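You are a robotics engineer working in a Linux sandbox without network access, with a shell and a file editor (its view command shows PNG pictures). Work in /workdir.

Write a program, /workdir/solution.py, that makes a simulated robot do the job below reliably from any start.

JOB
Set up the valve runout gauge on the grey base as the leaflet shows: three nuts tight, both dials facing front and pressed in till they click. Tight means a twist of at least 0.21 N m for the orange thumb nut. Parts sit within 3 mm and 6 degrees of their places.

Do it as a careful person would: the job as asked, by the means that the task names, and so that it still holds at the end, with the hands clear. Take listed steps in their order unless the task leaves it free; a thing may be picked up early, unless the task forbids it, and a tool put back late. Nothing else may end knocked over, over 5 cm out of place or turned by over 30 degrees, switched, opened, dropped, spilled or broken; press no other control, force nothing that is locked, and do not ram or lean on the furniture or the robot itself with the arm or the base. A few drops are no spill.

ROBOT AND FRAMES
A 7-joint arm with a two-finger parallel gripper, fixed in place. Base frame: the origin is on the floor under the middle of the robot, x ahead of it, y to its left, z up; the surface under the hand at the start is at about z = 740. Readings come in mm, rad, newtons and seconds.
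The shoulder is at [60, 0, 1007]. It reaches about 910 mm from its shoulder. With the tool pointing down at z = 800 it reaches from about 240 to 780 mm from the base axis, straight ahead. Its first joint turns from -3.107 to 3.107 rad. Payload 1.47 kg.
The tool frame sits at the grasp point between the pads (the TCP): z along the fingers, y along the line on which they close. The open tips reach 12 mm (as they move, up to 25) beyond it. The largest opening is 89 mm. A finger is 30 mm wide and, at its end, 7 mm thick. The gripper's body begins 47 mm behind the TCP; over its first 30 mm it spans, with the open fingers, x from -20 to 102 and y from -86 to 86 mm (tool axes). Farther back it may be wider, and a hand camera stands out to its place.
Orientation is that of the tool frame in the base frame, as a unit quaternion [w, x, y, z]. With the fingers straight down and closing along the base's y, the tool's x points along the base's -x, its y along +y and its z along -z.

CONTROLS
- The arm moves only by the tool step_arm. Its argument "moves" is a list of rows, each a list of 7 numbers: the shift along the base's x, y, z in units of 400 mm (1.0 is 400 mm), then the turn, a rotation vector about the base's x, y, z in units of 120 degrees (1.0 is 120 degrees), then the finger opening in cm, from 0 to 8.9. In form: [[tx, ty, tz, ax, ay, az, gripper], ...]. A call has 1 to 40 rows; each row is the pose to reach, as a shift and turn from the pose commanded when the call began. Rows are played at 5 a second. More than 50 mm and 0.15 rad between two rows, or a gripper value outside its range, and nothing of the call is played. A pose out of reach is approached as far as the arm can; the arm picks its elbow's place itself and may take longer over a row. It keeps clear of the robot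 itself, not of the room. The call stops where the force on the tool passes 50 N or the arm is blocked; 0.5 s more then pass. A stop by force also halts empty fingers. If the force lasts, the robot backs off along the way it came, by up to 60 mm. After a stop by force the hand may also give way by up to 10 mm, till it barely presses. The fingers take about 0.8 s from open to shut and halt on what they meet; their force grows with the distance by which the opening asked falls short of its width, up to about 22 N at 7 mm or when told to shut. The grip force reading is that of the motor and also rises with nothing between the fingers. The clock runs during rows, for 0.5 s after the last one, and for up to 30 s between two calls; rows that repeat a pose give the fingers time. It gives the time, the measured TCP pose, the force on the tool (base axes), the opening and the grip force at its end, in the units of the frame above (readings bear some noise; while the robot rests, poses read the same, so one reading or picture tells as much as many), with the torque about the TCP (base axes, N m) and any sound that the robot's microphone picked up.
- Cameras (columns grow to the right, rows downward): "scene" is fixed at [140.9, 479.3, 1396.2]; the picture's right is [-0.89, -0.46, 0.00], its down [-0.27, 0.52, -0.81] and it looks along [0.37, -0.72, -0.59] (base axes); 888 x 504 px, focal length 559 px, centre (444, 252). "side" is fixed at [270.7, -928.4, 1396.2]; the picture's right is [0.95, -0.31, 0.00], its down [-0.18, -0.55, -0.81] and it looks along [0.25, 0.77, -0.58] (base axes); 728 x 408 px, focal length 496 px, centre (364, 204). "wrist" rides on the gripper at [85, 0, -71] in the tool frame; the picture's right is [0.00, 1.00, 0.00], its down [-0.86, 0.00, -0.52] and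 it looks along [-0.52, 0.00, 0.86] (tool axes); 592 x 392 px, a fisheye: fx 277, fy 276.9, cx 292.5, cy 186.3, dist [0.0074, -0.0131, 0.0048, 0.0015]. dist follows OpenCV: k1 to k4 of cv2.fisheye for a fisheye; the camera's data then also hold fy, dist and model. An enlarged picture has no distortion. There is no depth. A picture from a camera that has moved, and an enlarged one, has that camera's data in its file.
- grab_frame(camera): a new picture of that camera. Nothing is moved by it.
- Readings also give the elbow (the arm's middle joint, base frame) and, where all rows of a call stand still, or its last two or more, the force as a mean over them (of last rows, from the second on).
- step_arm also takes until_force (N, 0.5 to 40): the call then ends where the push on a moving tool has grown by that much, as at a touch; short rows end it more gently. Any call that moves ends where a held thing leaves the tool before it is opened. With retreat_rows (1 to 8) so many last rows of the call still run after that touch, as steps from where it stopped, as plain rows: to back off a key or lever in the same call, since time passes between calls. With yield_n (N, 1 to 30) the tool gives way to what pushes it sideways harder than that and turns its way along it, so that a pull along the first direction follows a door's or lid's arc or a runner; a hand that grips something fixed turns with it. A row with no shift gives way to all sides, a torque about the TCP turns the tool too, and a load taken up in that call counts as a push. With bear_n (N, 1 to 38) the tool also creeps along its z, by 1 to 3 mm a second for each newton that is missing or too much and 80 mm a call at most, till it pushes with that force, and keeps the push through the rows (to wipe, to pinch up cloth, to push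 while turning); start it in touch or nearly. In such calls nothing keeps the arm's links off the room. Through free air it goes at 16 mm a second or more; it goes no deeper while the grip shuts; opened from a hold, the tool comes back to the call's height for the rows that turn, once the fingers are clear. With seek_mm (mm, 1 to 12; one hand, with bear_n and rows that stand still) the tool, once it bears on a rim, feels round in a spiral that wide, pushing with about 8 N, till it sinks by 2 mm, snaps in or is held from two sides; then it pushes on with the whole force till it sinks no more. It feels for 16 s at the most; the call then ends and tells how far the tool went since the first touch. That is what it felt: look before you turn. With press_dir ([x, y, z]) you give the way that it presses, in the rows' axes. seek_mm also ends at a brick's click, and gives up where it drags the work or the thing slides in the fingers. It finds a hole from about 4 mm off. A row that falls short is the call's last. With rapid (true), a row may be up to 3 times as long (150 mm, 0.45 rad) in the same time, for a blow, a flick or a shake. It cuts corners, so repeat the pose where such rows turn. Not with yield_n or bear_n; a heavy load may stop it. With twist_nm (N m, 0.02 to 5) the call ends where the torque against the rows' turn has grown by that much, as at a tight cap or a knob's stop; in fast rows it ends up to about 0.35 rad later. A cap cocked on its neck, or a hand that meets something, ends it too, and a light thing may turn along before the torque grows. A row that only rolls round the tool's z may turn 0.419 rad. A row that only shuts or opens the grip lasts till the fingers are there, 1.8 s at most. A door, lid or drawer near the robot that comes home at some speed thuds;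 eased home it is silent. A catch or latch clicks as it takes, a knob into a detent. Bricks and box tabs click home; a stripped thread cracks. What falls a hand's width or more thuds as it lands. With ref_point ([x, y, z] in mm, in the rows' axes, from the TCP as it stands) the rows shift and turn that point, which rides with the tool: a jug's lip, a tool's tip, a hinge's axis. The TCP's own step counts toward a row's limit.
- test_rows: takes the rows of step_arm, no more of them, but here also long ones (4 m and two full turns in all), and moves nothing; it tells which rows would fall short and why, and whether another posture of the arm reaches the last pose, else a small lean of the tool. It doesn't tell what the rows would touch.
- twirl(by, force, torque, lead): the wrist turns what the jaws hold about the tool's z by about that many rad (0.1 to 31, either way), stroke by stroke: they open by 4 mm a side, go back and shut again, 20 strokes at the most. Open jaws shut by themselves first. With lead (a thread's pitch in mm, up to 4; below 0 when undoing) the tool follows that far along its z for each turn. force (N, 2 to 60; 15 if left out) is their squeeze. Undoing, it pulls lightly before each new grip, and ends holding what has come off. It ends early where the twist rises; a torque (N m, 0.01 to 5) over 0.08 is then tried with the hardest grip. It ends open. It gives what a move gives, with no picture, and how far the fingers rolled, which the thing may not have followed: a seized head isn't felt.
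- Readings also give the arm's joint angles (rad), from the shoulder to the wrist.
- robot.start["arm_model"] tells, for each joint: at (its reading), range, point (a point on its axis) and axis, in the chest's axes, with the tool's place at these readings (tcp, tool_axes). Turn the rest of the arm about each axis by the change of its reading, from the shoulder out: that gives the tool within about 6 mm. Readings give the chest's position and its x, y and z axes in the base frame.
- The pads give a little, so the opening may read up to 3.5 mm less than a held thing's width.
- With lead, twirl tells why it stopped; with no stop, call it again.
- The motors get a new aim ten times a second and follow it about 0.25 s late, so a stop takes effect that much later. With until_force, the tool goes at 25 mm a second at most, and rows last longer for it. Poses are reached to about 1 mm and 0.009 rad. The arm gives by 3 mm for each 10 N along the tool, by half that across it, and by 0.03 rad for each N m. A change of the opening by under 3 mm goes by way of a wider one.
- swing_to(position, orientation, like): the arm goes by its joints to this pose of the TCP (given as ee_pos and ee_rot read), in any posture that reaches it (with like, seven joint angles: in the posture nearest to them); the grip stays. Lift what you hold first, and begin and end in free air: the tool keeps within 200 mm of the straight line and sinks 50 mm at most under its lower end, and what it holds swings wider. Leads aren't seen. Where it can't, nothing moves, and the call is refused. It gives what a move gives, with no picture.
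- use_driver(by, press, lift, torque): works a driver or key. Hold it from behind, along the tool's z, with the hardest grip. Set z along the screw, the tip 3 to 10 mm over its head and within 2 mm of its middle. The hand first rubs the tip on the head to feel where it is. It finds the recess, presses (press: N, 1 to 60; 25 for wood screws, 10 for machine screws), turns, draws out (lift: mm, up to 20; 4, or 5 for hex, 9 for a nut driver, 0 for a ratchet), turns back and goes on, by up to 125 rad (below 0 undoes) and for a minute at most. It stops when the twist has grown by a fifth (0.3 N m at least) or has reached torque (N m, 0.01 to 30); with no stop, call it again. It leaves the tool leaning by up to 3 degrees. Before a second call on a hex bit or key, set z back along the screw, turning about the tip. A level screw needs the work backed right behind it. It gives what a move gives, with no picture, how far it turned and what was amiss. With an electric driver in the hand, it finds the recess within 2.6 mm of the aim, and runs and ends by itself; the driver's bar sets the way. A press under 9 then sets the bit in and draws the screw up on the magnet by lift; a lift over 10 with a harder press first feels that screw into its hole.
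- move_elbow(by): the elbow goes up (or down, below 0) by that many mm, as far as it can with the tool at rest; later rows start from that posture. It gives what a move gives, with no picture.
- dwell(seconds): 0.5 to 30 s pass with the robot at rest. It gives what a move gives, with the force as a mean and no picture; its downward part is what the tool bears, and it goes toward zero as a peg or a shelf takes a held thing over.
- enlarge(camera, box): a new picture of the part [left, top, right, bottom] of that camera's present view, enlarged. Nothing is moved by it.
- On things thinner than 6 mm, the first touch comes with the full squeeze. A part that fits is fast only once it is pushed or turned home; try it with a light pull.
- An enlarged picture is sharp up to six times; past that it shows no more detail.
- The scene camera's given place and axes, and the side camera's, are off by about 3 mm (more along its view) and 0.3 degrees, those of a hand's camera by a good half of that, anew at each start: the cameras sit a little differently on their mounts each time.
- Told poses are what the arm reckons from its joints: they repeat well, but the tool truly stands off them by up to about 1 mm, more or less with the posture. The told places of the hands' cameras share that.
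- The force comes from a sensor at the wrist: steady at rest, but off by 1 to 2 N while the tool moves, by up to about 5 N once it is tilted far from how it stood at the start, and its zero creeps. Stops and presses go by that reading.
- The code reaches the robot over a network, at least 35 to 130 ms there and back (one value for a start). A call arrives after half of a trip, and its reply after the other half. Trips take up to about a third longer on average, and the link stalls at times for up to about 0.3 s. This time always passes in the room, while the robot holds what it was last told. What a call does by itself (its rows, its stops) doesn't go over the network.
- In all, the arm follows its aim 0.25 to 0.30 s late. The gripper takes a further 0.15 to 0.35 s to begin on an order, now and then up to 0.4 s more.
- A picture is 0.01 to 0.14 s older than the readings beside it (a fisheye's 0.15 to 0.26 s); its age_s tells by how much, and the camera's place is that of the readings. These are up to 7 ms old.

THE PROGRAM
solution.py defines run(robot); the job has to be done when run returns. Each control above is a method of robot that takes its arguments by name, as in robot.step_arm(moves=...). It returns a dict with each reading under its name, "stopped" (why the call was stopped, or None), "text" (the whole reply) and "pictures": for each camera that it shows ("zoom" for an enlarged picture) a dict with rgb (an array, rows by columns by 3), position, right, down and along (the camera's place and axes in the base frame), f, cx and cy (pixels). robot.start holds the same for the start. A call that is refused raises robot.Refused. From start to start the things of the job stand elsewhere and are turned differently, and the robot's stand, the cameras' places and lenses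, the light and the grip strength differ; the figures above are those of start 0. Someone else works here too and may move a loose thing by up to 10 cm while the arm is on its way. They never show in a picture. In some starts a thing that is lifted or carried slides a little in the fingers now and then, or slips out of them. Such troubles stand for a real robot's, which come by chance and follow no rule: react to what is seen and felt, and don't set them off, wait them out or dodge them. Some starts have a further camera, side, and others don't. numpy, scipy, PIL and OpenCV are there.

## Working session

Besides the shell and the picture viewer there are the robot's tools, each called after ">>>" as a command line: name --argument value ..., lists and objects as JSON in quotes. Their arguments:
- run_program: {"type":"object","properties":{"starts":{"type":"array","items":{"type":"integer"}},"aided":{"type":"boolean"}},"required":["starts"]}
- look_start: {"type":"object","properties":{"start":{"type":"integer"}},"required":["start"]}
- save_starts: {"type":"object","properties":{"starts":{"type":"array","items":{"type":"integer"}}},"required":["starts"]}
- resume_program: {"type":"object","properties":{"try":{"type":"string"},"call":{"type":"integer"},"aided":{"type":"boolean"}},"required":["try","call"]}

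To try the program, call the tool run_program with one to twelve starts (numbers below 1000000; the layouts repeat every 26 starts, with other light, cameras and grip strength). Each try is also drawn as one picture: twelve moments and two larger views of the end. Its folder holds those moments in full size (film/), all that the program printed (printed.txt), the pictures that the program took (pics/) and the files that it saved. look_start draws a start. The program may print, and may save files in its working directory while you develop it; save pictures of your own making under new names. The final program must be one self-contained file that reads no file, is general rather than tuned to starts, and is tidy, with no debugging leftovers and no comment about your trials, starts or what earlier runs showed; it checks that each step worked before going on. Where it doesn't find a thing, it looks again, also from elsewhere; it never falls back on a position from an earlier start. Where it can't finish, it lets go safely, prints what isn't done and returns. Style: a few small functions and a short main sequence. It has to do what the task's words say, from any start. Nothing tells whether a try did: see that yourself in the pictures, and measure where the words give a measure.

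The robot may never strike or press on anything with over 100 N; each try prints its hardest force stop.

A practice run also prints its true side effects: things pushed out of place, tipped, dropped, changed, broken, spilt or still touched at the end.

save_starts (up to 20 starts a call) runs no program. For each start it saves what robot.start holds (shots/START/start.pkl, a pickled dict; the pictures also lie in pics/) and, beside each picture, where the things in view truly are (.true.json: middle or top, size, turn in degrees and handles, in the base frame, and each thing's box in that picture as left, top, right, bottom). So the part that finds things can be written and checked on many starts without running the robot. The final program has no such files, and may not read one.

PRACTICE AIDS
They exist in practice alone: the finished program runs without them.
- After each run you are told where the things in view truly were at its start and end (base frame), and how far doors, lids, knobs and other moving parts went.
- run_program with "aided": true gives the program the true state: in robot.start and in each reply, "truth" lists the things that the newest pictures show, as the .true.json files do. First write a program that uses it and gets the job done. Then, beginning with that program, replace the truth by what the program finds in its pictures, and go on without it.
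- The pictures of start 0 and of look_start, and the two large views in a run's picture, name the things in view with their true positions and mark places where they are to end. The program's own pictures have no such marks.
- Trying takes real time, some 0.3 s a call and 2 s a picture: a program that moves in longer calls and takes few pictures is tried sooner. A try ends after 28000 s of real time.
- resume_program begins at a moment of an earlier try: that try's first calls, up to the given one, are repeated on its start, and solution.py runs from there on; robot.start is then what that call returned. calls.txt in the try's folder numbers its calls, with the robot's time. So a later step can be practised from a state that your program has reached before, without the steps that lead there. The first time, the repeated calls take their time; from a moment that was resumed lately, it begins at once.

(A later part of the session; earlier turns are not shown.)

View /tmp/r.png

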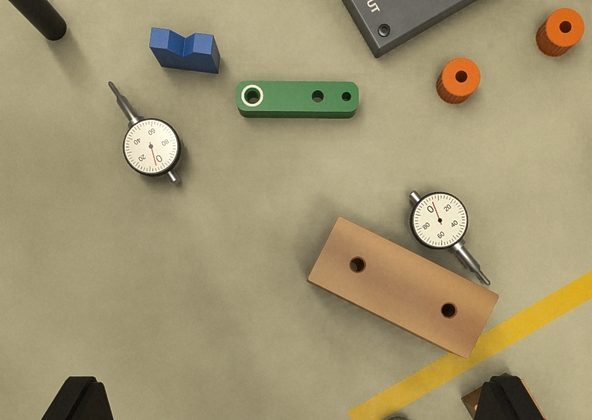

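```bash
cd /workdir && ls -la . src dev && cat dev/build.sh && wc -l src/*.py && cat src/a_geom.py src/b_things.py
```

```text
.:
total 64
drwxr-xr-x  8 agent agent  4096 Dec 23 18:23 .
drwxr-xr-x 22 root  root   4096 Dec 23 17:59 ..
drwxr-xr-x  2 agent agent  4096 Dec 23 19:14 dev
drwxr-xr-x  2 agent agent  4096 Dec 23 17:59 pics
drwxr-xr-x 22 agent agent  4096 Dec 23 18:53 runs
drwxr-xr-x 15 agent agent  4096 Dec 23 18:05 shots
-rw-r--r--  1 agent agent 25387 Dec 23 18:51 solution.py
drwxr-xr-x  2 agent agent  4096 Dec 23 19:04 src
drwxr-xr-x  3 agent agent  4096 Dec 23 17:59 start0

dev:
total 140
drwxr-xr-x 2 agent agent  4096 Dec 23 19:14 .
drwxr-xr-x 8 agent agent  4096 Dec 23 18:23 ..
-rwxr-xr-x 1 agent agent   237 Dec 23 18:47 build.sh
-rw-r--r-- 1 agent agent  2132 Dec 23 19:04 data.py
-rw-r--r-- 1 agent agent   917 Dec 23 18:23 draw.py
-rw-r--r-- 1 agent agent   174 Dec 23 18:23 dv.py
-rw-r--r-- 1 agent agent   696 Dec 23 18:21 ld.py
-rw-r--r-- 1 agent agent  2289 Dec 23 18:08 lib0.py
-rw-r--r-- 1 agent agent  2839 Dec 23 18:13 lib1.py
-rw-r--r-- 1 agent agent  1206 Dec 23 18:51 m_gather.py
-rw-r--r-- 1 agent agent  1285 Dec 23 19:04 mkscenes.py
-rw-r--r-- 1 agent agent   404 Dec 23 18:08 mont.py
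-rw-r--r-- 1 agent agent   978 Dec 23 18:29 opt.py
-rw-r--r-- 1 agent agent 38648 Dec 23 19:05 scenes.pkl
-rw-r--r-- 1 agent agent  1704 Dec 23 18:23 shapes0.py
-rw-r--r-- 1 agent agent   640 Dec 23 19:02 t_cal.py
-rw-r--r-- 1 agent agent  1600 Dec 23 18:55 t_col.py
-rw-r--r-- 1 agent agent   262 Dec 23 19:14 t_dbg.py
-rw-r--r-- 1 agent agent  1521 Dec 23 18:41 t_hand.py
-rw-r--r-- 1 agent agent   772 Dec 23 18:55 t_leaf.py
-rw-r--r-- 1 agent agent   477 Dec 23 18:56 t_mount.py
-rw-r--r-- 1 agent agent  1025 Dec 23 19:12 t_plan.py
-rw-r--r-- 1 agent agent  1174 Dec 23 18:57 t_search.py
-rw-r--r-- 1 agent agent   658 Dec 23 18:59 t_valve.py
-rw-r--r-- 1 agent agent   906 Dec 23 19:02 t_valve2.py
-rw-r--r-- 1 agent agent  1019 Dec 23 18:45 t_w.py

src:
total 68
drwxr-xr-x 2 agent agent 4096 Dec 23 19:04 .
drwxr-xr-x 8 agent agent 4096 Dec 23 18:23 ..
-rw-r--r-- 1 agent agent 6813 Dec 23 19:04 a_geom.py
-rw-r--r-- 1 agent agent 5826 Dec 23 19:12 b_things.py
-rw-r--r-- 1 agent agent 7270 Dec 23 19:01 c_vision.py
-rw-r--r-- 1 agent agent 6576 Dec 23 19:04 c_wsearch.py
-rw-r--r-- 1 agent agent 5432 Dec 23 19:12 d_arm.py
-rw-r--r-- 1 agent agent 8283 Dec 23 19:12 e_plan.py
-rw-r--r-- 1 agent agent 4541 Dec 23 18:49 f_hand.py
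#!/bin/bash
# usage: build.sh [extra main file]   (no argument: the final program)
cd /workdir
if [ -n "$1" ]; then cat $(ls src/*.py | grep -v z_main) "$@" > solution.py; else cat src/*.py > solution.py; fi
python3 -c "import solution"
  167 src/a_geom.py
  109 src/b_things.py
  138 src/c_vision.py
  126 src/c_wsearch.py
  124 src/d_arm.py
  165 src/e_plan.py
   90 src/f_hand.py
  919 total
"""Builds the valve runout gauge from the loose parts on the bench, in the leaflet's order.

Every thing is a union of convex solids. Its pose is found by fitting the solids' edges to
pictures of the hand camera, on the bench as well as in the hand. Lengths are in mm, poses
are 4 x 4 matrices in the robot's base frame.
"""
import collections
import functools
import itertools
import math

import cv2
import numpy as np
from scipy.optimize import least_squares
from scipy.spatial import ConvexHull, cKDTree
from scipy.spatial.transform import Rotation

X, Y, Z = np.eye(3)
inv, norm = np.linalg.inv, np.linalg.norm


# ---------------------------------------------------------------- poses and shapes

def shift(*offset):
    T = np.eye(4)
    T[:3, 3] = np.hstack(offset)
    return T


def turn(axis, degrees):
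    T = np.eye(4)
    T[:3, :3] = cv2.Rodrigues(np.asarray(axis, float) * math.radians(degrees))[0]
    return T


def apply(T, points):
    return np.asarray(points, float) @ T[:3, :3].T + T[:3, 3]


def rotvec(T):
    return Rotation.from_matrix(T[:3, :3]).as_rotvec()


def nudged(T, delta):
    """T shifted by delta[:3] and turned about its own origin by the vector delta[3:]."""
    moved = shift(T[:3, 3] + delta[:3])
    moved[:3, :3] = cv2.Rodrigues(np.asarray(delta[3:], float))[0] @ T[:3, :3]
    return moved


def difference(A, B):
    """The delta that nudges B into A."""
    return np.r_[A[:3, 3] - B[:3, 3], rotvec(A @ inv(B))]


def box(xs, ys, zs, corner=0):
    """Corner points of a box whose upright edges may be rounded."""
    arc = np.radians(np.arange(0, 91, 15))
    outline = [(x - sx * corner * (1 - math.cos(a)), y - sy * corner * (1 - math.sin(a)))
               for x, sx in zip(xs, (-1, 1)) for y, sy in zip(ys, (-1, 1)) for a in arc]
    return np.array([(x, y, z) for x, y in outline for z in zs], float)


def slab(outline, ys):
    """Corner points of an outline in x and z that is drawn out along y."""
    return np.array([(x, y, z) for x, z in outline for y in ys], float)


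def circle(centre, axis, radius, count=None):
    count = count or (16 if radius < 6 else 32)
    angle = (np.arange(count) + 0.5) * 2 * np.pi / count
    u, v = np.roll(axis, 1), np.roll(axis, 2)
    return centre + radius * (1 + 3.3 / count ** 2) * (
        np.outer(np.cos(angle), u) + np.outer(np.sin(angle), v))


def rod(foot, axis, *profile):
    """Corner points of a turned piece, given as (height, radius) pairs."""
    count = 16 if max(r for _, r in profile) < 6 else 32
    return np.vstack([circle(np.add(foot, h * axis), axis, r, count) for h, r in profile])


def thinned(points, spacing):
    return points[np.unique((points / spacing).round(), axis=0, return_index=True)[1]]


class Shape:
    """Convex solids and circular marks (centre, normal, radius), sampled along their edges.

    glint is the width of the highlights on a shiny thing, which aren't edges.
    """

    def __init__(self, solids, marks=(), spacing=2.5, glint=0.0):
        self.glint = glint
        self.hulls = [ConvexHull(points) for points in solids]
        self.planes = [np.unique(h.equations.round(5), axis=0) for h in self.hulls]
        self.corners = [h.points[h.vertices] for h in self.hulls]
        rows = []
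        for hull in self.hulls:
            for a, b, n1, n2 in self.hull_edges(hull):
                count = max(1, round(norm(b - a) / spacing))
                weight, crease = norm(b - a) / count / spacing, n1 @ n2 < 0.8
                rows += [np.r_[a + (b - a) * (k + 0.5) / count, (b - a) / norm(b - a), n1, n2,
                               weight, crease] for k in range(count)]
        rows = np.array(rows)
        rows = rows[sum(self.depth(p, rows[:, :3]) < 0.02 for p in self.planes) < 2]
        for centre, normal, radius in marks:
            points = circle(centre, normal, radius, 16)
            points = centre + (points - centre) * radius / norm(points[0] - centre)
            rows = np.vstack([rows] + [np.r_[p, np.cross(normal, p - centre) / radius, normal,
                                             normal, 1, 1] for p in points])
        self.points, self.tangents, self.left, self.right = np.split(rows[:, :12], 4, axis=1)
        self.weights, self.creases = rows[:, 12], rows[:, 13] > 0
        self.vertices = np.vstack(self.corners)
        self.centre = (self.vertices.min(0) + self.vertices.max(0)) / 2
        self.radius = norm(self.vertices - self.centre, axis=1).max()
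        faces = np.vstack([self.scatter(h.points[corners], 2 * spacing)
                           for h in self.hulls for corners in h.simplices])
        self.skin = np.vstack([thinned(self.points, spacing), thinned(faces, 2 * spacing)])

    @staticmethod
    def scatter(triangle, spacing):
        count = math.ceil(norm(triangle - np.roll(triangle, 1, 0), axis=1).max() / spacing)
        a, b = np.triu_indices(count + 1)
        return np.c_[a, b - a, count - b] @ triangle / count

    @staticmethod
    def hull_edges(hull):
        for i, near in enumerate(hull.neighbors):
            for j in near[near > i]:
                n1, n2 = hull.equations[i, :3], hull.equations[j, :3]
                if n1 @ n2 < 0.9999:
                    a, b = hull.points[np.intersect1d(hull.simplices[i], hull.simplices[j])]
                    yield a, b, n1, n2

    @staticmethod
    def depth(planes, points):
        return (points @ planes[:, :3].T + planes[:, 3]).max(1)

    def holds(self, points, margin=0.0):
        return np.any([self.depth(planes, points) < margin for planes in self.planes], axis=0)

    def near_sight(self, eye, points):
        rays = (points - eye) / norm(points - eye, axis=1, keepdims=True)
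        return (norm(self.centre - eye) ** 2 - (rays @ (self.centre - eye)) ** 2 < self.radius ** 2).any()

    def hides(self, eye, points, margin=-0.1):
        """Whether the shape, grown by margin, lies between eye and each point (own frame)."""
        hidden = np.zeros(len(points), bool)
        for planes in self.planes if self.near_sight(eye, points) else ():
            start = planes[:, :3] @ eye + planes[:, 3] - margin
            slope = (points - eye) @ planes[:, :3].T
            cut = -start / np.where(abs(slope) < 1e-9, 1e-9, slope)
            enter = np.where(slope < 0, cut, 0).max(1)
            leave = np.where(slope >= 0, cut, 1).min(1)
            hidden |= enter < leave
        return hidden

    def facing(self, eye):
        """Indices of the edge samples that are turned toward eye (own frame)."""
        sight = eye - self.points
        a, b = (sight * self.left).sum(1) > 0, (sight * self.right).sum(1) > 0
        return np.flatnonzero((a != b) | (a & self.creases))

    def outline(self, eye):
        shown = self.facing(eye)
        return shown[~self.hides(eye, self.points[shown])]


# ---------------------------------------------------------------- the things of the job

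def pin(x, y, bottom, top, radius, bevel=1.0):
    return rod((x, y, 0), Z, (bottom, radius), (top - bevel, radius), (top, radius - bevel))


def both_halves(outline, ys):
    return [slab([(side * x, z) for x, z in outline], ys) for side in (-1, 1)]


BENCH = 740.0
PLATE = np.vstack([box((-77 + i, 83 - i), (-134 + i, 66 - i), (-d, d - 16), 1.8 - i)
                   for i, d in ((0, 1.75), (0.23, 0.88), (0.88, 0.23), (1.75, 0))])
SHAPES = {
    "base": Shape(
        [PLATE, box((-70, -36), (-32.5, -13.5), (0, 29.7)),
         pin(-63, -23, 29.7, 44, 3), pin(-46, -23, 29.7, 59.5, 4),
         pin(48, 27, 0, 92, 4), pin(69, 27, 0, 83, 3),
         pin(48, -54, 0, 78, 4), pin(69, -54, 0, 69, 3)]
        + [pin(x, y, 0, 12, 3) for x in (-15, 15) for y in (0, -80, -115)]
        + [pin(x, y, 0, 2, 4.5, 0) for x in (-67, 73) for y in (-124, 56)],
        [((0, y, 0.3), Z, 5) for y in (0, -80, -115)]),
    "leaflet": Shape([apply(turn(Y, 29), box((0, 1.5), (-210, 210), (1, 304)))], spacing=5),
    "holder": Shape([box((-24, 24), (-60, 60), (0, 46), 1.5)],
                    [((0, y, z), Z, r) for y in (-34, 34) for z, r in ((46, 5.6), (45, 4.5))]),
    "rest": Shape([box((-14, 14), (-50, 50), (0, 12))]
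                  + [box(xs, ys, (12, 27)) for xs in ((-14, -4), (4, 14))
                     for ys in ((-48, -38), (32, 42))]),
    "vee": Shape(both_halves([(0, 0), (22, 0), (22, 30), (9, 30), (0, 21)], (-7, 7))),
    "stop": Shape([slab([(-22, 0), (22, 0), (22, 24), (10, 38), (-10, 38), (-22, 24)], (-7, 7)),
                   rod((0, 0, 26), Y, (-11.5, 4), (-10.5, 5), (10.5, 5), (11.5, 4))]),
    "valve": Shape([rod((0, 0, 0), Y, (-65, 3.5), (47.5, 3.5)),
                    rod((0, 0, 0), Y, (47.5, 3.5), (55, 6.3)),
                    rod((0, 0, 0), Y, (55, 6.3), (61, 15), (62.6, 18), (63.6, 18), (65, 17))], glint=3),
    "roller": Shape([box((-25, 12), (-10, 10), (0, 18), 4.3),
                     box((11, 51), (5.6, 9.1), (6.8, 17)), box((11, 51), (-9.1, -5.6), (6.8, 17)),
                     rod((46, 0, 11), Y, (-4.9, 11), (4.9, 11))],
                    [((x, 0, z), n, r) for x, r in ((0, 4.5), (-17, 3.5))
                     for z, n in ((18, Z), (0, -Z))]),
    "nut": Shape([rod((0, 0, 0), Z, (0, 14), (16, 14))],
                 [((0, 0, 16), Z, 4.2), ((0, 0, 0), -Z, 4.2)]),
    "black": Shape([rod((0, 0, 0), Z, (0, 10), (66, 10))], [((0, 0, 66), Z, 6)]),
    "brass": Shape([rod((0, 0, 0), Z, (0, 10), (52, 10))], [((0, 0, 52), Z, 6)]),
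    "arm": Shape([box((-60, 30), (-11, 11), (0, 14), 7)],
                 [((x, 0, z), n, r) for x, r in ((0, 4.5), (21, 3.5)) for z, n in ((14, Z), (0, -Z))]
                 + [((-48, 0, 14), Z, 8), ((-48, 0, 14), Z, 6), ((-48, 0, 0), -Z, 4.5)]),
    "dial": Shape([rod((0, 0, 0), X, (-9, 20.3), (-8.3, 21), (-5, 21)),
                   rod((0, 0, 0), X, (-5, 19.2), (8.2, 19.2)),
                   rod((0, 0, 0), Z, (-25, 7), (-17, 7)), rod((0, 0, 0), Z, (19, 3), (29, 3)),
                   rod((0, 0, 0), Z, (-48.4, 2), (-44.8, 4), (-25, 4)),
                   rod((0, 0, 0), Z, (-61, 1), (-59, 2), (-48.4, 2))],
                  [((-9, 0, 0), -X, 19.3)]),
}

# Ranges of hue, saturation and brightness, in a picture whose bench has BENCH_COLOUR.
BENCH_COLOUR = (0.62, 0.6, 0.5)
GREY, WOOD = ((-60, 300), (0, 0.13), (0.2, 9)), ((26, 38), (0.27, 0.62), (0.3, 9))
COLOURS = {
    "base": GREY, "leaflet": GREY, "holder": WOOD, "rest": WOOD, "dial": GREY,
    "vee": ((195, 245), (0.15, 1), (0.15, 9)), "arm": ((85, 160), (0.14, 1), (0.15, 9)),
    "stop": ((-15, 16), (0.33, 1), (0.15, 9)), "nut": ((15, 29), (0.42, 1), (0.3, 9)),
    "roller": ((36, 54), (0.42, 1), (0.3, 9)), "brass": ((30, 62), (0.36, 1), (0.2, 9)),
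    "black": ((-60, 300), (0, 0.45), (0, 0.48)), "valve": ((-60, 300), (0, 0.3), (0, 0.62))}

# The turns that leave a thing looking the same, and the ways it lies on the bench (usual first).
FLIPS = [np.eye(4), turn(Z, 180)]
SPINS = [turn(Z, angle) for angle in range(0, 360, 30)]
TWINS = {kind: [np.eye(4)] for kind in SHAPES}
TWINS.update(vee=FLIPS, stop=FLIPS, holder=FLIPS, valve=[turn(Y, a) for a in range(0, 360, 30)])
UP, ON_END, SIDES = np.eye(4), turn(Y, 90), [turn(X, 90), turn(X, -90)]
LYING = {kind: [UP] for kind in SHAPES}
LYING.update(
    vee=[UP, SIDES[0], ON_END, turn(X, 180)], stop=[UP, turn(X, 78), ON_END, turn(X, 180)],
    roller=[UP, *SIDES, turn(Y, 176)], arm=[UP, *SIDES, turn(X, 180)],
    valve=[turn(X, 6.5), turn(X, -90)],
    dial=[ON_END, turn(Y, -90), turn(X, 72), turn(X, -72)])
for name in ("nut", "black", "brass"):
    TWINS[name], LYING[name] = SPINS, [UP, ON_END]


def laid(kind, lie, heading=0, spot=(0, 0)):
    """The pose of a thing that lies on the bench with its middle over spot."""
    T = turn(Z, heading) @ lie @ shift(-SHAPES[kind].centre)
    return shift(spot, BENCH - apply(T, SHAPES[kind].vertices)[:, 2].min()) @ T


class Thing:
    def __init__(self, kind, pose):
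        self.kind, self.shape, self.pose, self.seated = kind, SHAPES[kind], pose, False

    @property
    def centre(self):
        return apply(self.pose, self.shape.centre)

    @property
    def skin(self):
        return apply(self.pose, self.shape.skin)


# The seats in the leaflet's order: kind, place on the base, and how far the thing slides in.
SEATS = [
    ("stop", (0, -115, 0), 12), ("vee", (0, -80, 0), 12), ("vee", (0, 0, 0), 12),
    ("valve", (0, -37.5, 26), 10), ("roller", (-46, -23, 29.7), 30), ("nut", (-46, -23, 47.7), 12),
    ("black", (48, 27, 0), 92), ("brass", (48, -54, 0), 78),
    ("arm", (48, -54, 52), 26), ("arm", (48, 27, 66), 26),
    ("nut", (48, -54, 66), 12), ("nut", (48, 27, 80), 12),
    ("dial", (0, -54, 91), 36), ("dial", (0, 27, 105), 36)]
```

```bash
cd /workdir && cat src/c_vision.py src/c_wsearch.py
```

```text
# ---------------------------------------------------------------- pictures

class View:
    """An undistorted picture of the hand camera, with the hand's pose and gap at that time."""

    def __init__(self, picture, tool, gap, mount_error, balance=None):
        rgb = cv2.GaussianBlur(picture["rgb"].astype(np.float32), (0, 0), 1.0)
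        self.log, self.size = np.log(rgb + 25), np.array(rgb.shape[1::-1])
        self.f, self.centre = picture["f"], np.array([picture["cx"], picture["cy"]]) - 0.5
        self.told = shift(picture["position"])
        axes = np.column_stack([picture[k] for k in ("right", "down", "along")])
        self.told[:3, :3] = Rotation.from_matrix(axes).as_matrix()
        self.pose, self.tool, self.hand = self.told @ mount_error, tool, (fingers(round(gap)), tool)
        self.clear = ~self.silhouette(*self.hand, grown=4)
        self.balance = np.median(rgb[self.clear], axis=0) if balance is None else balance
        self.hsv = cv2.cvtColor((rgb / self.balance * BENCH_COLOUR).astype(np.float32), cv2.COLOR_RGB2HSV)
        self.hsv[..., 0] = (self.hsv[..., 0] + 60) % 360 - 60
        self.hsv[..., 2] /= np.percentile(self.hsv[..., 2][self.clear], 75)

    def project(self, points):
        local = apply(inv(self.pose), points)
        depth = np.maximum(local[..., 2:], 1)
        return self.centre + self.f * local[..., :2] / depth, depth[..., 0]

    def on_level(self, pixels, height):
        """The points at that height which show at the pixels."""
        rays = np.c_[(pixels - self.centre) / self.f, np.ones(len(pixels))] @ self.pose[:3, :3].T
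        return self.pose[:3, 3] + rays * (height - self.pose[2, 3]) / np.minimum(rays[:, 2:], -0.05)

    def shows(self, pixels):
        """Whether the pixels lie in the picture and beside the hand."""
        inside = ((pixels > 2) & (pixels < self.size - 3)).all(-1)
        return inside & self.at(self.clear, pixels)

    def at(self, image, pixels):
        u, v = np.moveaxis(np.clip(pixels + 0.5, 0, self.size - 1).astype(int), -1, 0)
        return image[v, u]

    def silhouette(self, shape, T, grown=0):
        mask = np.zeros(self.size[::-1], np.uint8)
        for corners in shape.corners:
            pixels = np.clip(self.project(apply(T, corners))[0], -9000, 9000)
            cv2.fillConvexPoly(mask, cv2.convexHull(pixels.round().astype(np.int32)), 1)
        return cv2.dilate(mask, np.ones((2 * grown + 1,) * 2)) > 0

    def coloured(self, colour):
        return (cv2.inRange(self.hsv, *np.transpose(colour)) > 0) & self.clear

    def edge_maps(self):
        """For eight directions: how well an edge across that direction shows near each pixel."""
        small = cv2.resize(self.log, None, fx=0.5, fy=0.5, interpolation=cv2.INTER_AREA)
        gy, gx = np.gradient(small, axis=(0, 1))
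        twice = ((gx + 1j * gy) ** 2).sum(2)
        slope = np.sqrt(abs(twice))
        strength = np.clip((slope - 0.025) / (slope + 0.05), 0, 1)
        maps = [strength * np.clip(np.cos(np.angle(twice) - k * np.pi / 4), 0, 1) for k in range(8)]
        return np.array([cv2.GaussianBlur(cv2.dilate(m.astype(np.float32), np.ones((3, 3))), (0, 0), 1)
                         for m in maps])


def sample(image, pixels):
    pixels = pixels.astype(np.float32)
    return cv2.remap(image, pixels[..., 0], pixels[..., 1], cv2.INTER_LINEAR,
                     borderMode=cv2.BORDER_REPLICATE)


def edge_offsets(view, shape, T, reach, blockers):
    """Searches the picture across each visible edge sample, for reach mm to both sides.

    Returns per sample: how a nudge of T moves it across its edge, the offsets and strengths
    of the picture's edges there, its weight and the size of a pixel.
    """
    eye = view.pose[:3, 3]
    shown = shape.outline(apply(inv(T), eye))
    points = apply(T, shape.points[shown])
    pixels = view.project(points)[0]
    keep = ((pixels > 2) & (pixels < view.size - 3)).all(1)
    for other, place in [view.hand, *blockers]:
        keep[keep] = ~other.hides(apply(inv(place), eye), apply(inv(place), points[keep]), 0.3)
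    shown, points = shown[keep], points[keep]
    if len(shown) < 8:
        return None
    tangents = shape.tangents[shown] @ T[:3, :3].T
    across = np.cross(tangents, points - eye)
    seen_length = norm(across, axis=1) / norm(points - eye, axis=1)
    across /= norm(across, axis=1, keepdims=True)
    pixels, depth = view.project(points)
    along = view.project(points + tangents * 0.1)[0] - pixels
    normal = along[:, ::-1] * (1, -1) / (norm(along, axis=1, keepdims=True) + 1e-9)
    pixel = 0.1 / ((view.project(points + across * 0.1)[0] - pixels) * normal).sum(1)
    size = np.median(abs(pixel))
    count = int(np.clip((reach + shape.glint) / size, 3, 60)) + 2
    steps = np.arange(-count, count + 1)
    lines = pixels[:, None] + steps[:, None] * normal[:, None]
    beside = normal[:, None, ::-1] * (1.5, -1.5)
    profile = sum(sample(view.log, lines + k * beside) for k in (-1, 0, 1)) / 3
    if shape.glint:
        profile = cv2.morphologyEx(profile, cv2.MORPH_OPEN, np.ones((1, 2 * round(shape.glint / 2 / size) + 1)))
    slope = norm(profile[:, 2:] - profile[:, :-2], axis=2) / 2
    a, b, c = slope[:, :-2], slope[:, 1:-1], slope[:, 2:]
    peak = (b > a) & (b >= c)
    offsets = steps[2:-2] + np.where(peak, (a - c) / np.minimum(2 * (a - 2 * b + c), -1e-9), 0)
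    strength = peak * np.clip((b - 0.012) / (b + 0.03), 0, 1)
    motion = np.c_[across, np.cross(points - T[:3, 3], across)]
    return motion, offsets * pixel[:, None], strength, shape.weights[shown] * seen_length, abs(pixel)


def fit(shape, guess, views, spread, blockers=(), reaches=(5, 2.5, 1.2, 0.8), axes=np.eye(4)):
    """Moves the shape from guess till its edges lie on those of the pictures.

    spread holds how far it may shift along (mm) and turn about (degrees) the given axes.
    Returns the pose and the share of its visible edges that the pictures bear out.
    """
    frame = np.kron(np.eye(2), axes[:3, :3])
    prior = frame @ np.diag(np.r_[spread[:3], np.radians(spread[3:])] ** -2.0) @ frame.T
    T, share = guess, 0.0
    for reach in reaches:
        found = [f for f in (edge_offsets(v, shape, T, reach, blockers) for v in views) if f]
        if not found:
            return guess, 0.0
        away, delta = difference(T, guess), np.zeros(6)
        for blur in np.linspace(0.6, 0.25, 6) * reach:
            matrix, vector, borne = prior.copy(), -prior @ away, []
            for motion, offsets, strength, weight, pixel in found:
                width = np.maximum(blur, np.maximum(1.2 * pixel, 0.3))[:, None]
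                odds = strength * np.exp(-0.5 * ((offsets - (motion @ delta)[:, None]) / width) ** 2)
                total = odds.sum(1) + 1e-9
                support = total / (total + 0.15)
                trust = weight * support / (3 * width[:, 0]) ** 2
                matrix += motion.T @ (motion * trust[:, None])
                vector += motion.T @ (trust * (odds * offsets).sum(1) / total)
                borne.append((weight @ np.minimum(total / 0.3, 1), weight.sum()))
            delta = np.linalg.solve(matrix, vector)
        T, share = nudged(T, delta), np.divide(*np.sum(borne, axis=0))
    return T, share


# ---------------------------------------------------------------- finding things

FLAT, PROPPED = (5, 5, 0.3, 0.3, 0.3, 6), (5, 5, 6, 10, 10, 8)


def headings(kind, T, count):
    """The pose T turned to count headings, less those that look alike."""
    angles = np.arange(count) * 360 / count
    for twin in TWINS[kind][1:]:
        spin = T @ twin @ inv(T)
        if spin[2, 2] > 0.999:
            angles = angles[angles < (179.9 if spin[0, 0] < -0.999 else 1)]
    return [turn(Z, angle) @ T for angle in angles]


def templates(kind, usual):
    """Poses in which a thing of the kind may lie over the origin."""
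    lies = [laid(kind, lie) for lie in LYING[kind][:1 if usual and kind != "dial" else None]]
    lies += [shift(0, 0, BENCH + 25)] if kind == "valve" else []
    return [T for lie in lies for T in headings(kind, lie, 4 * math.ceil(SHAPES[kind].radius / 5))]


def template_scores(view, shape, T, spots, mask):
    """How well the picture fits the shape at the pose T, shifted to each of the spots."""
    middle = shift(spots.mean(0)) @ T
    shown = shape.facing(apply(inv(middle), view.pose[:3, 3]))
    length = np.cumsum(shape.weights[shown])
    shown = shown[np.searchsorted(length, np.linspace(0.3, length[-1] - 0.3, 48))]
    edge = apply(middle, shape.points[shown])
    along = view.project(edge + shape.tangents[shown] @ T[:3, :3].T)[0] - view.project(edge)[0]
    direction = np.round(np.arctan2(along[:, 0], -along[:, 1]) * 8 / np.pi).astype(int) % 8
    core = apply(T, 0.3 * shape.centre + 0.7 * shape.skin[::len(shape.skin) // 12])
    scores = view.at(mask, view.project(core + spots[:, None])[0]).mean(1) ** 0.5
    good = scores > 0.55
    pixels = view.project(apply(T, shape.points[shown]) + spots[good, None])[0]
    u, v = np.moveaxis(np.clip(pixels / 2 + 0.25, 0, view.size // 2 - 1).astype(int), -1, 0)
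    scores[good] *= np.where(view.shows(pixels), view.edge_maps[direction, v, u], 0.15).mean(1)
    return scores * good


def guesses(kind, view, known, usual):
    """Scored poses at which the picture may show a thing of the kind."""
    shape, mask = SHAPES[kind], view.coloured(COLOURS[kind])
    for thing in known:
        if thing.kind != "rest" and (thing.kind != "base" or usual):
            mask &= ~view.silhouette(thing.shape, thing.pose, 1)
    poses = templates(kind, usual)
    step = max(2.5, shape.radius / 25)
    seeds = cv2.dilate(cv2.morphologyEx(mask.astype(np.uint8), cv2.MORPH_OPEN, np.ones((2, 2))), np.ones((7, 7)))
    spots = view.on_level(np.argwhere(seeds[::2, ::2])[:, ::-1] * 2, apply(poses[0], shape.centre)[2])
    spots = np.unique((spots[(spots[:, 0] > 270) & (spots[:, 0] < 930)] / step).round() * (step, step, 0), axis=0)
    tiles = np.unique(spots // (32 * step), axis=0, return_inverse=True)[1].ravel()
    for tile in set(tiles):
        near = spots[tiles == tile]
        for T in poses if len(near) > 8 else ():
            scores = template_scores(view, shape, T, near, mask)
            yield scores.max(), shift(near[scores.argmax()]) @ T


def solids(things):
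    return [(thing.shape, thing.pose) for thing in things]


def judge(kind, T, views, known, spread, reaches=(5, 2.5, 1.2, 0.8)):
    """Fits a thing of the kind from the guess T; returns how sure it is and its pose."""
    shape = SHAPES[kind]
    T, share = fit(shape, T, views, spread, solids(known), reaches)
    skin, matches = apply(T, shape.skin[::5]), []
    for view in views:
        eye, core = view.pose[:3, 3], 0.25 * apply(T, shape.centre) + 0.75 * skin
        for other, place in solids(known):
            core = core[~other.hides(apply(inv(place), eye), apply(inv(place), core))]
        pixels = view.project(core)[0]
        matches += list(view.at(view.coloured(COLOURS[kind]), pixels[view.shows(pixels)]))
    crossed = sum(other.holds(apply(inv(place), skin), -1.5).mean() for other, place in solids(known))
    sunk = max(0, BENCH - 1.5 - skin[:, 2].min())
    colour = min(1, 2 * sum(matches) / max(len(matches), len(skin) / 2))
    return share * colour ** 0.5 - 3 * crossed - sunk / 20, T


def best_views(views, point, count=3):
    """The views that show the point best."""
    def worth(view):
        pixel, depth = view.project(point)
        return view.f / depth * (1.5 - abs(pixel - view.centre).max() / view.centre[0])
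    return sorted((v for v in views if v.shows(v.project(point)[0])), key=worth)[-count:]


def search(kind, views, known, usual=True, tries=12):
    """The likeliest poses of things of the kind that aren't known yet, as (sureness, pose)."""
    shape, picked, found = SHAPES[kind], [], []
    for score, T in sorted((g for v in views for g in guesses(kind, v, known, usual)), key=lambda g: -g[0]):
        marks = apply(T, shape.vertices[::max(1, len(shape.vertices) // 8)])
        if len(picked) < tries and score > 0.15 and all(abs(marks - m).max() > 14 for m in picked):
            picked += [apply(T @ twin, shape.vertices[::max(1, len(shape.vertices) // 8)]) for twin in TWINS[kind]]
            tries += len(TWINS[kind]) - 1
            found.append(judge(kind, T, best_views(views, apply(T, shape.centre)), known, FLAT))
    return sorted(found, key=lambda f: -f[0])


def find_leaflet(base, views):
    """The leaflet leans against the wall, somewhere behind the base."""
    places = [base.pose @ shift(x, y, -16) for x in (100, 120) for y in range(-200, 201, 20)]
    fits = [fit(SHAPES["leaflet"], T, views, (10, 10, 0.3, 0.3, 1, 2), reaches=(12, 6, 3, 1.5)) for T in places]
    return Thing("leaflet", max(fits, key=lambda f: f[1])[0])


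def calibrate(base, views):
    """Finds how the hand camera sits off its told place, from views of the base from several sides."""
    corners = apply(base.pose, base.shape.corners[0][::8])
    views = [v for v in views if v.shows(v.project(corners)[0]).mean() > 0.7]
    middle = shift(base.shape.centre)
    sightings = [inv(v.pose) @ fit(base.shape, base.pose, [v], (5, 5, 5, 1, 1, 1))[0] @ middle for v in views]

    def misfits(guess):
        mount, pose = nudged(np.eye(4), guess[:6]), nudged(base.pose, guess[6:])
        misses = [difference(v.told @ mount @ seen, pose @ middle) for v, seen in zip(views, sightings)]
        return np.r_[np.ravel(misses / np.repeat([0.6, 0.005], 3)),
                     guess[:6] / (2, 2, 4, 0.003, 0.003, 0.003),
                     (pose[2, 3] - BENCH - 16) / 0.3, pose[2, :2] / 0.0005]

    best = least_squares(misfits, np.zeros(12), loss="soft_l1", x_scale="jac").x
    base.pose = nudged(base.pose, best[6:])
    return nudged(np.eye(4), best[:6])
```

```bash
cd /workdir && cat src/d_arm.py src/e_plan.py
```

```text
# ---------------------------------------------------------------- the arm's reach and bulk

SHOULDER = np.array([60.0, 0.0, 1007.0])
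REACH = 641.0
DOWN = turn(X, 180)
CAMERA = shift(85, 0, -71) @ turn(Y, -31.1) @ turn(Z, 90)


def fingertip(gap):
    """How far the fingers reach beyond the TCP."""
    return math.sqrt(55 ** 2 - (gap / 2 - 9) ** 2) - 30


def hand_boxes(width, gap):
    """Low and high corners of the boxes that hold the hand's half at +y, from width to gap."""
    h, tip = gap / 2, fingertip(width)
    return np.array([
        ((-16, h, tip - 39), (16, h + 7, tip)), ((-7.5, h, tip - 45), (7.5, h + 14, tip - 8)),
        ((-14, h - 2, tip - 60), (14, h + 24, tip - 41)),
        ((-14, h - 12, tip - 85), (14, h + 34, tip - 49)),
        ((-7, 30, -95), (7, min(h + 51, 87), tip - 58 - gap / 8)),
        ((-20, -52, -80), (31, 52, -45)), ((-38, -52, -150), (38, 52, -76)),
        ((-53, -53, -280), (53, 53, -140)), ((-56, -18, -120), (0, 18, -77)),
        ((74, -22, -96), (110, 22, -62)), ((30, -15, -126), (90, 15, -85))])


@functools.lru_cache(None)
def fingers(gap):
    return Shape([box(*corners.T) * (1, side, 1) for corners in hand_boxes(gap, gap)[:6]
                  for side in (-1, 1)], spacing=50)


def wrists(tools):
    """For tool poses: the wrist's centre, its distance from the shoulder, its bend and its roll."""
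    x, y, z, tcp = np.moveaxis(tools[..., :3, :], -1, 0)
    flange = tcp - 247 * z - SHOULDER
    unit = lambda v: v / (norm(v, axis=-1, keepdims=True) + 1e-9)
    across = lambda v: unit(v - (v * z).sum(-1, keepdims=True) * z)
    outward = unit(flange * (1, 1, 0))
    offset = across(outward + 0.5 * Z * (z * outward).sum(-1, keepdims=True).clip(0))
    wrist = flange - 76 * offset
    far = norm(wrist, axis=-1)
    pitch = (np.arcsin(wrist[..., 2] / far) - 0.22
             - np.arccos(np.clip((far ** 2 + 34700) / (702 * far), -1, 1)))[..., None]
    forearm = np.cos(pitch) * unit(wrist * (1, 1, 0)) + np.sin(pitch) * Z
    return (wrist + SHOULDER, far, np.arccos(np.clip((forearm * z).sum(-1), -1, 1)),
            np.arctan2(-(offset * y).sum(-1), (offset * x).sum(-1)))


def strain(tools):
    """How hard the arm finds these poses; infinite where it can't reach them."""
    _, far, bend, roll = wrists(tools)
    lean = np.degrees(np.arccos(np.clip(-tools[..., 2, 2], -1, 1)))
    cost = ((lean / 38) ** 2 + np.clip((far - 610) / 30, 0, None) + np.clip(2 - bend / 0.25, 0, None)
            + np.clip((abs(roll) - 2.6) / 0.4, 0, None))
    beyond = (far > REACH) | (far < 230) | (lean > 68) | ((abs(roll) > 2.95) & (far > 600))
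    return np.where(beyond, np.inf, cost)


def within_reach(T):
    """T, drawn toward the shoulder as far as the arm needs it."""
    for _ in range(4):
        wrist, far = wrists(T)[:2]
        inward = (SHOULDER - wrist) * (1, 1, 0)
        T = shift(inward / norm(inward) * max(far - REACH - 2, 0)) @ T
    return T


def box_distance(points, boxes):
    outside = np.maximum(np.maximum(boxes[:, 0] - points[:, None], points[:, None] - boxes[:, 1]), 0)
    return math.sqrt(np.einsum("ijk,ijk->ij", outside, outside).min(initial=1e4))


def bench_room(tools, boxes):
    """The height of the hand's lowest corner above the bench."""
    up = tools[..., 2, :3] * 1.0
    up[..., 1] = -abs(up[..., 1])
    lowest = up @ boxes.mean(1).T - abs(up) @ np.ptp(boxes, axis=1).T / 2
    return np.minimum(lowest.min(-1) + tools[..., 2, 3], wrists(tools)[0][..., 2] - 62) - BENCH


def room(tool, boxes, points, enough=20.0):
    """The least distance between the hand and the points, counted up to enough."""
    local = (points - tool[:3, 3]) @ tool[:3, :3]
    local[:, 1] = abs(local[:, 1])
    near = ((local > boxes.min((0, 1)) - enough) & (local < boxes.max((0, 1)) + enough)).all(1)
    return min(box_distance(local[near], boxes), enough)


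def to_polar(T):
    """A pose as bearing, radius and height about the shoulder, lean (two numbers) and roll."""
    x, y = T[:2, 3] - SHOULDER[:2]
    local = turn(Z, -math.degrees(math.atan2(y, x))) @ T
    axis = np.cross(-Z, local[:3, 2])
    lean = axis * math.atan2(norm(axis), -local[2, 2]) / (norm(axis) + 1e-12)
    upright = inv(nudged(DOWN, np.r_[0, 0, 0, lean])) @ local
    return np.r_[math.atan2(y, x), math.hypot(x, y), T[2, 3], lean[:2],
                 math.atan2(upright[1, 0], upright[0, 0])]


def from_polar(polar):
    bearing, radius, height, lean_x, lean_y, roll = polar
    local = nudged(DOWN, np.r_[radius, 0, height, lean_x, lean_y, 0]) @ turn(Z, math.degrees(roll))
    return shift(SHOULDER[:2], 0) @ turn(Z, math.degrees(bearing)) @ local


def sweep(*corners):
    """Poses, one for each row, along straight lines between polar corners."""
    poses = []
    for a, b in zip(corners, corners[1:]):
        marks = [from_polar(a + (b - a) * k / 12) for k in range(13)]
        steps = np.array([difference(B, A) for A, B in zip(marks, marks[1:])])
        count = 12 * max(norm(steps[:, :3], axis=1).max() / 42, norm(steps[:, 3:], axis=1).max() / 0.14)
        count = math.ceil(count - 1e-3)
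        poses += [within_reach(from_polar(a + (b - a) * (k + 1) / count)) for k in range(count)]
    return poses


def line(start, goal, step=40.0):
    delta = difference(goal, start)
    count = max(1, math.ceil(norm(delta[:3]) / step), math.ceil(norm(delta[3:]) / 0.13))
    return [nudged(start, delta * (k + 1) / count) for k in range(count)]


# ---------------------------------------------------------------- planning grips and hand-overs

SPARE = 10.0        # how much wider than a thing the fingers open
HOVER = 60.0        # how far short of a grip the hand stops to look
HAND_OVER = 4.0     # the cost of setting a thing down and taking it again

# Where the pads may bear: closing axis, width, and the middle and half sides of the patch.
PINCHES = {
    "vee": [(Y, 14, (0, 0, 14), (22, 0, 13)), (X, 44, (0, 0, 15), (0, 7, 15))],
    "stop": [(X, 44, (0, 0, 13), (0, 7, 11)), (Y, 23, (0, 0, 26), (2, 0, 2))],
    "valve": [(X, 7, (0, 9, 0), (0, 30, 0))],
    "roller": [(Y, 20, (-3, 0, 9), (12, 0, 9))],
    "arm": [(Y, 22, (-15, 0, 7), (38, 0, 7))],
    "nut": [(Y, 28, (0, 0, 8), (0, 0, 8))],
    "black": [(Y, 20, (0, 0, 44), (0, 0, 22))],
    "brass": [(Y, 20, (0, 0, 32), (0, 0, 20))],
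    "dial": [(Y, 42, (-2, 0, 0), (6, 0, 0)), (X, 17, (0, 0, 0), (0, 10, 10))]}

# A place for a thing: its pose, the thing it belongs to, and how far it slides in from above.
Place = collections.namedtuple("Place", "pose owner lift")
Grips = collections.namedtuple("Grips", "poses widths costs")
Step = collections.namedtuple("Step", "cost width tool place")


@functools.lru_cache(None)
def grips(kind):
    """All good tool poses for holding a thing of the kind, in the thing's frame."""
    found = []
    for axis, width, middle, half in PINCHES[kind]:
        patch = np.array(list(itertools.product(*(np.linspace(-h, h, h + 1) for h in half)))) + middle
        tip, boxes = fingertip(width), hand_boxes(width, width + SPARE)
        for roll, angle in itertools.product((0, 180), range(0, 360, 15)):
            facing = shift(middle) @ turn(axis, angle) @ turn(Z, roll + 90 * axis[0])
            for bite, offset in itertools.product((-7, -4, -1, 2, 5, 8, 11, 15, 20), (0, -5, 5, -10, 10)):
                tool = facing @ shift(offset, 0, bite - tip)
                x, _, z = apply(inv(tool), patch).T
                depth = np.minimum(16 - abs(x), 19.5 - abs(z - tip + 19.5))
                if depth.max() > 4 and room(tool, boxes, SHAPES[kind].skin, 3) > 2:
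                    borne = patch[depth > 0]
                    cost = (6 / (2 + norm(borne.std(0))) + norm(borne.mean(0) - middle) / 12
                            + max(0, 9 - depth.max()) / 3 + abs(offset) / 30)
                    found.append((tool, width, cost))
    return Grips(*map(np.array, zip(*found)))


def tightness(gap, least):
    return np.where(gap < least, np.inf, np.clip((least + 3.5 - gap) / 2.5, 0, None) ** 2)


def prospects(kind, ways, place):
    """The tool's poses and their costs on an empty bench, for each twin and grip at the place."""
    tools = place.pose @ np.array(TWINS[kind])[:, None] @ ways.poses
    cost = np.where(tools[..., 2, 2] < -0.37, ways.costs, np.inf)
    if kind == "nut" and place.lift:
        off_axis = norm(apply(inv(place.pose), tools[..., :3, 3])[..., :2], axis=-1)
        cost[(tools[..., 2, 2] > -0.995) | (off_axis > 2.5)] = np.inf
    for width in set(ways.widths):
        some = np.isfinite(cost) & (ways.widths == width)
        cost[some] += tightness(bench_room(tools[some], hand_boxes(width, width + SPARE)), 1.5)
    some = np.isfinite(cost)
    cost[some] += np.maximum(strain(tools[some]), strain(shift(0, 0, place.lift + 5) @ tools[some]))
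    return tools, cost


def surroundings(points, centre):
    """The points near centre, thinned out where only the bulk of the hand can come."""
    far = norm(points - centre, axis=1)
    return np.vstack([points[far < 70], thinned(points[(far >= 70) & (far < 380)], 7)])


def crowding(tool, width, points, least=1.0):
    """The cost of the hand's nearness to the points, on its way in along the tool's z."""
    boxes = hand_boxes(width, width + SPARE)
    boxes[:, 0, 2] -= HOVER
    boxes[5:] += np.array([-2, 2])[:, None]
    cost = tightness(room(tool, boxes, points, 5), least)
    return cost + tightness(norm(points - wrists(tool)[0], axis=1).min(initial=99), 66) if cost < 9 else np.inf


def cheapest_chain(table, ends):
    """The cheapest way from place 0 to one of the ends, as its cost and a list of (place, grip)."""
    left = np.where(ends, 0, np.inf)
    for _ in range(4 if len(table) > 2 else 1):
        onward = table + left[:, None]
        onward[0] = np.inf
        totals = table + onward.min(0)
        left = np.where(ends, 0, totals.min(1) + HAND_OVER)
    chain, place = [], 0
    while np.isfinite(left[0]) and not ends[place]:
        way = totals[place].argmin()
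        chain += [(place, way), (onward[:, way].argmin(), way)]
        place = chain[-1][0]
    return left[0], chain


def first_step(kind, ways, places, ends, points):
    """Plans from the first of the places to an end, testing for room only what the plan uses.

    Returns the cost, the grip's width, the tool's pose for taking the thing and where it goes.
    """
    tools, costs = map(np.array, zip(*(prospects(kind, ways, place) for place in places)))
    table, tested, near = costs.min(1), set(), {}
    while True:
        cost, chain = cheapest_chain(table, np.array(ends))
        chain = [(place, costs[place, :, way].argmin(), way) for place, way in chain]
        if tested.issuperset(chain):
            break
        for place, twin, way in set(chain) - tested:
            if place not in near:
                near[place] = surroundings(points, apply(places[place].pose, SHAPES[kind].centre))
            costs[place, twin, way] += crowding(tools[place, twin, way], ways.widths[way], near[place])
            table[place, way] = costs[place, :, way].min()
        tested.update(chain)
    if not chain:
        return Step(np.inf, None, None, None)
    take, give = tools[chain[0]], tools[chain[1]]
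    place = places[chain[1][0]]._replace(pose=give @ inv(take) @ places[0].pose)
    log("plan", kind, "%.1f" % cost, "steps", len(chain) // 2, "tested", len(tested), "w", ways.widths[chain[0][2]], "polar", np.degrees(to_polar(take)[3:]).round(), np.degrees(to_polar(give)[3:]).round(), "grip", ways.poses[chain[0][2]][:3, 3].round())  # DEV
    return Step(cost, ways.widths[chain[0][2]], take, place)


def resting_places(thing, scene):
    """Places where the thing may be set down for a while: on the free bench, or in the holder."""
    points = cKDTree(scene.points(thing)[:, :2])
    spots = np.mgrid[380:640:10, -280:281:10].reshape(2, -1).T + (0, scene.base.centre[1])
    free = np.minimum(points.query(spots)[0], 120)
    spot = spots[np.argmax(free - abs(norm(spots - SHOULDER[:2], axis=1) - 450) / 6)]
    lies = LYING[thing.kind][:1 if thing.kind == "valve" else 3 if thing.kind in ("arm", "roller") else 2]
    places = [Place(shift(spot, 0) @ T, None, 0) for lie in lies
              for T in headings(thing.kind, laid(thing.kind, lie), 12)]
    for holder in scene.of_kind("holder") if thing.kind == "dial" else ():
        for hole in (holder.pose @ shift(0, y, 71) for y in (-34, 34)):
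            if all(norm(other.centre - hole[:3, 3]) > 40 for other in scene.others(thing, holder)):
                places += [Place(hole @ spin, holder, 36) for spin in SPINS]
    return places


def plan(thing, seat, scene, ways=None):
    """The first step of the easiest way to the seat, or to a resting place if seat is None."""
    ways, points, here = ways or grips(thing.kind), scene.points(thing), Place(thing.pose, None, 0)
    if seat:
        step = first_step(thing.kind, ways, [here, seat], [False, True], points)
        if step.cost < 2 * HAND_OVER + 4:
            return step
    places = [here] + [seat] * bool(seat) + resting_places(thing, scene)
    ends = [place is seat if seat else place is not here for place in places]
    return first_step(thing.kind, ways, places, ends, points)


class Scene:
    """What is known to be on the bench."""

    def __init__(self, base):
        self.base, self.things, self.clutter = base, [base], np.zeros((0, 3))

    def of_kind(self, kind):
        return [thing for thing in self.things if thing.kind == kind]

    def others(self, *left_out):
        return [thing for thing in self.things if thing not in left_out]

    def points(self, *left_out):
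        return np.vstack([self.clutter] + [thing.skin for thing in self.others(*left_out)])
```

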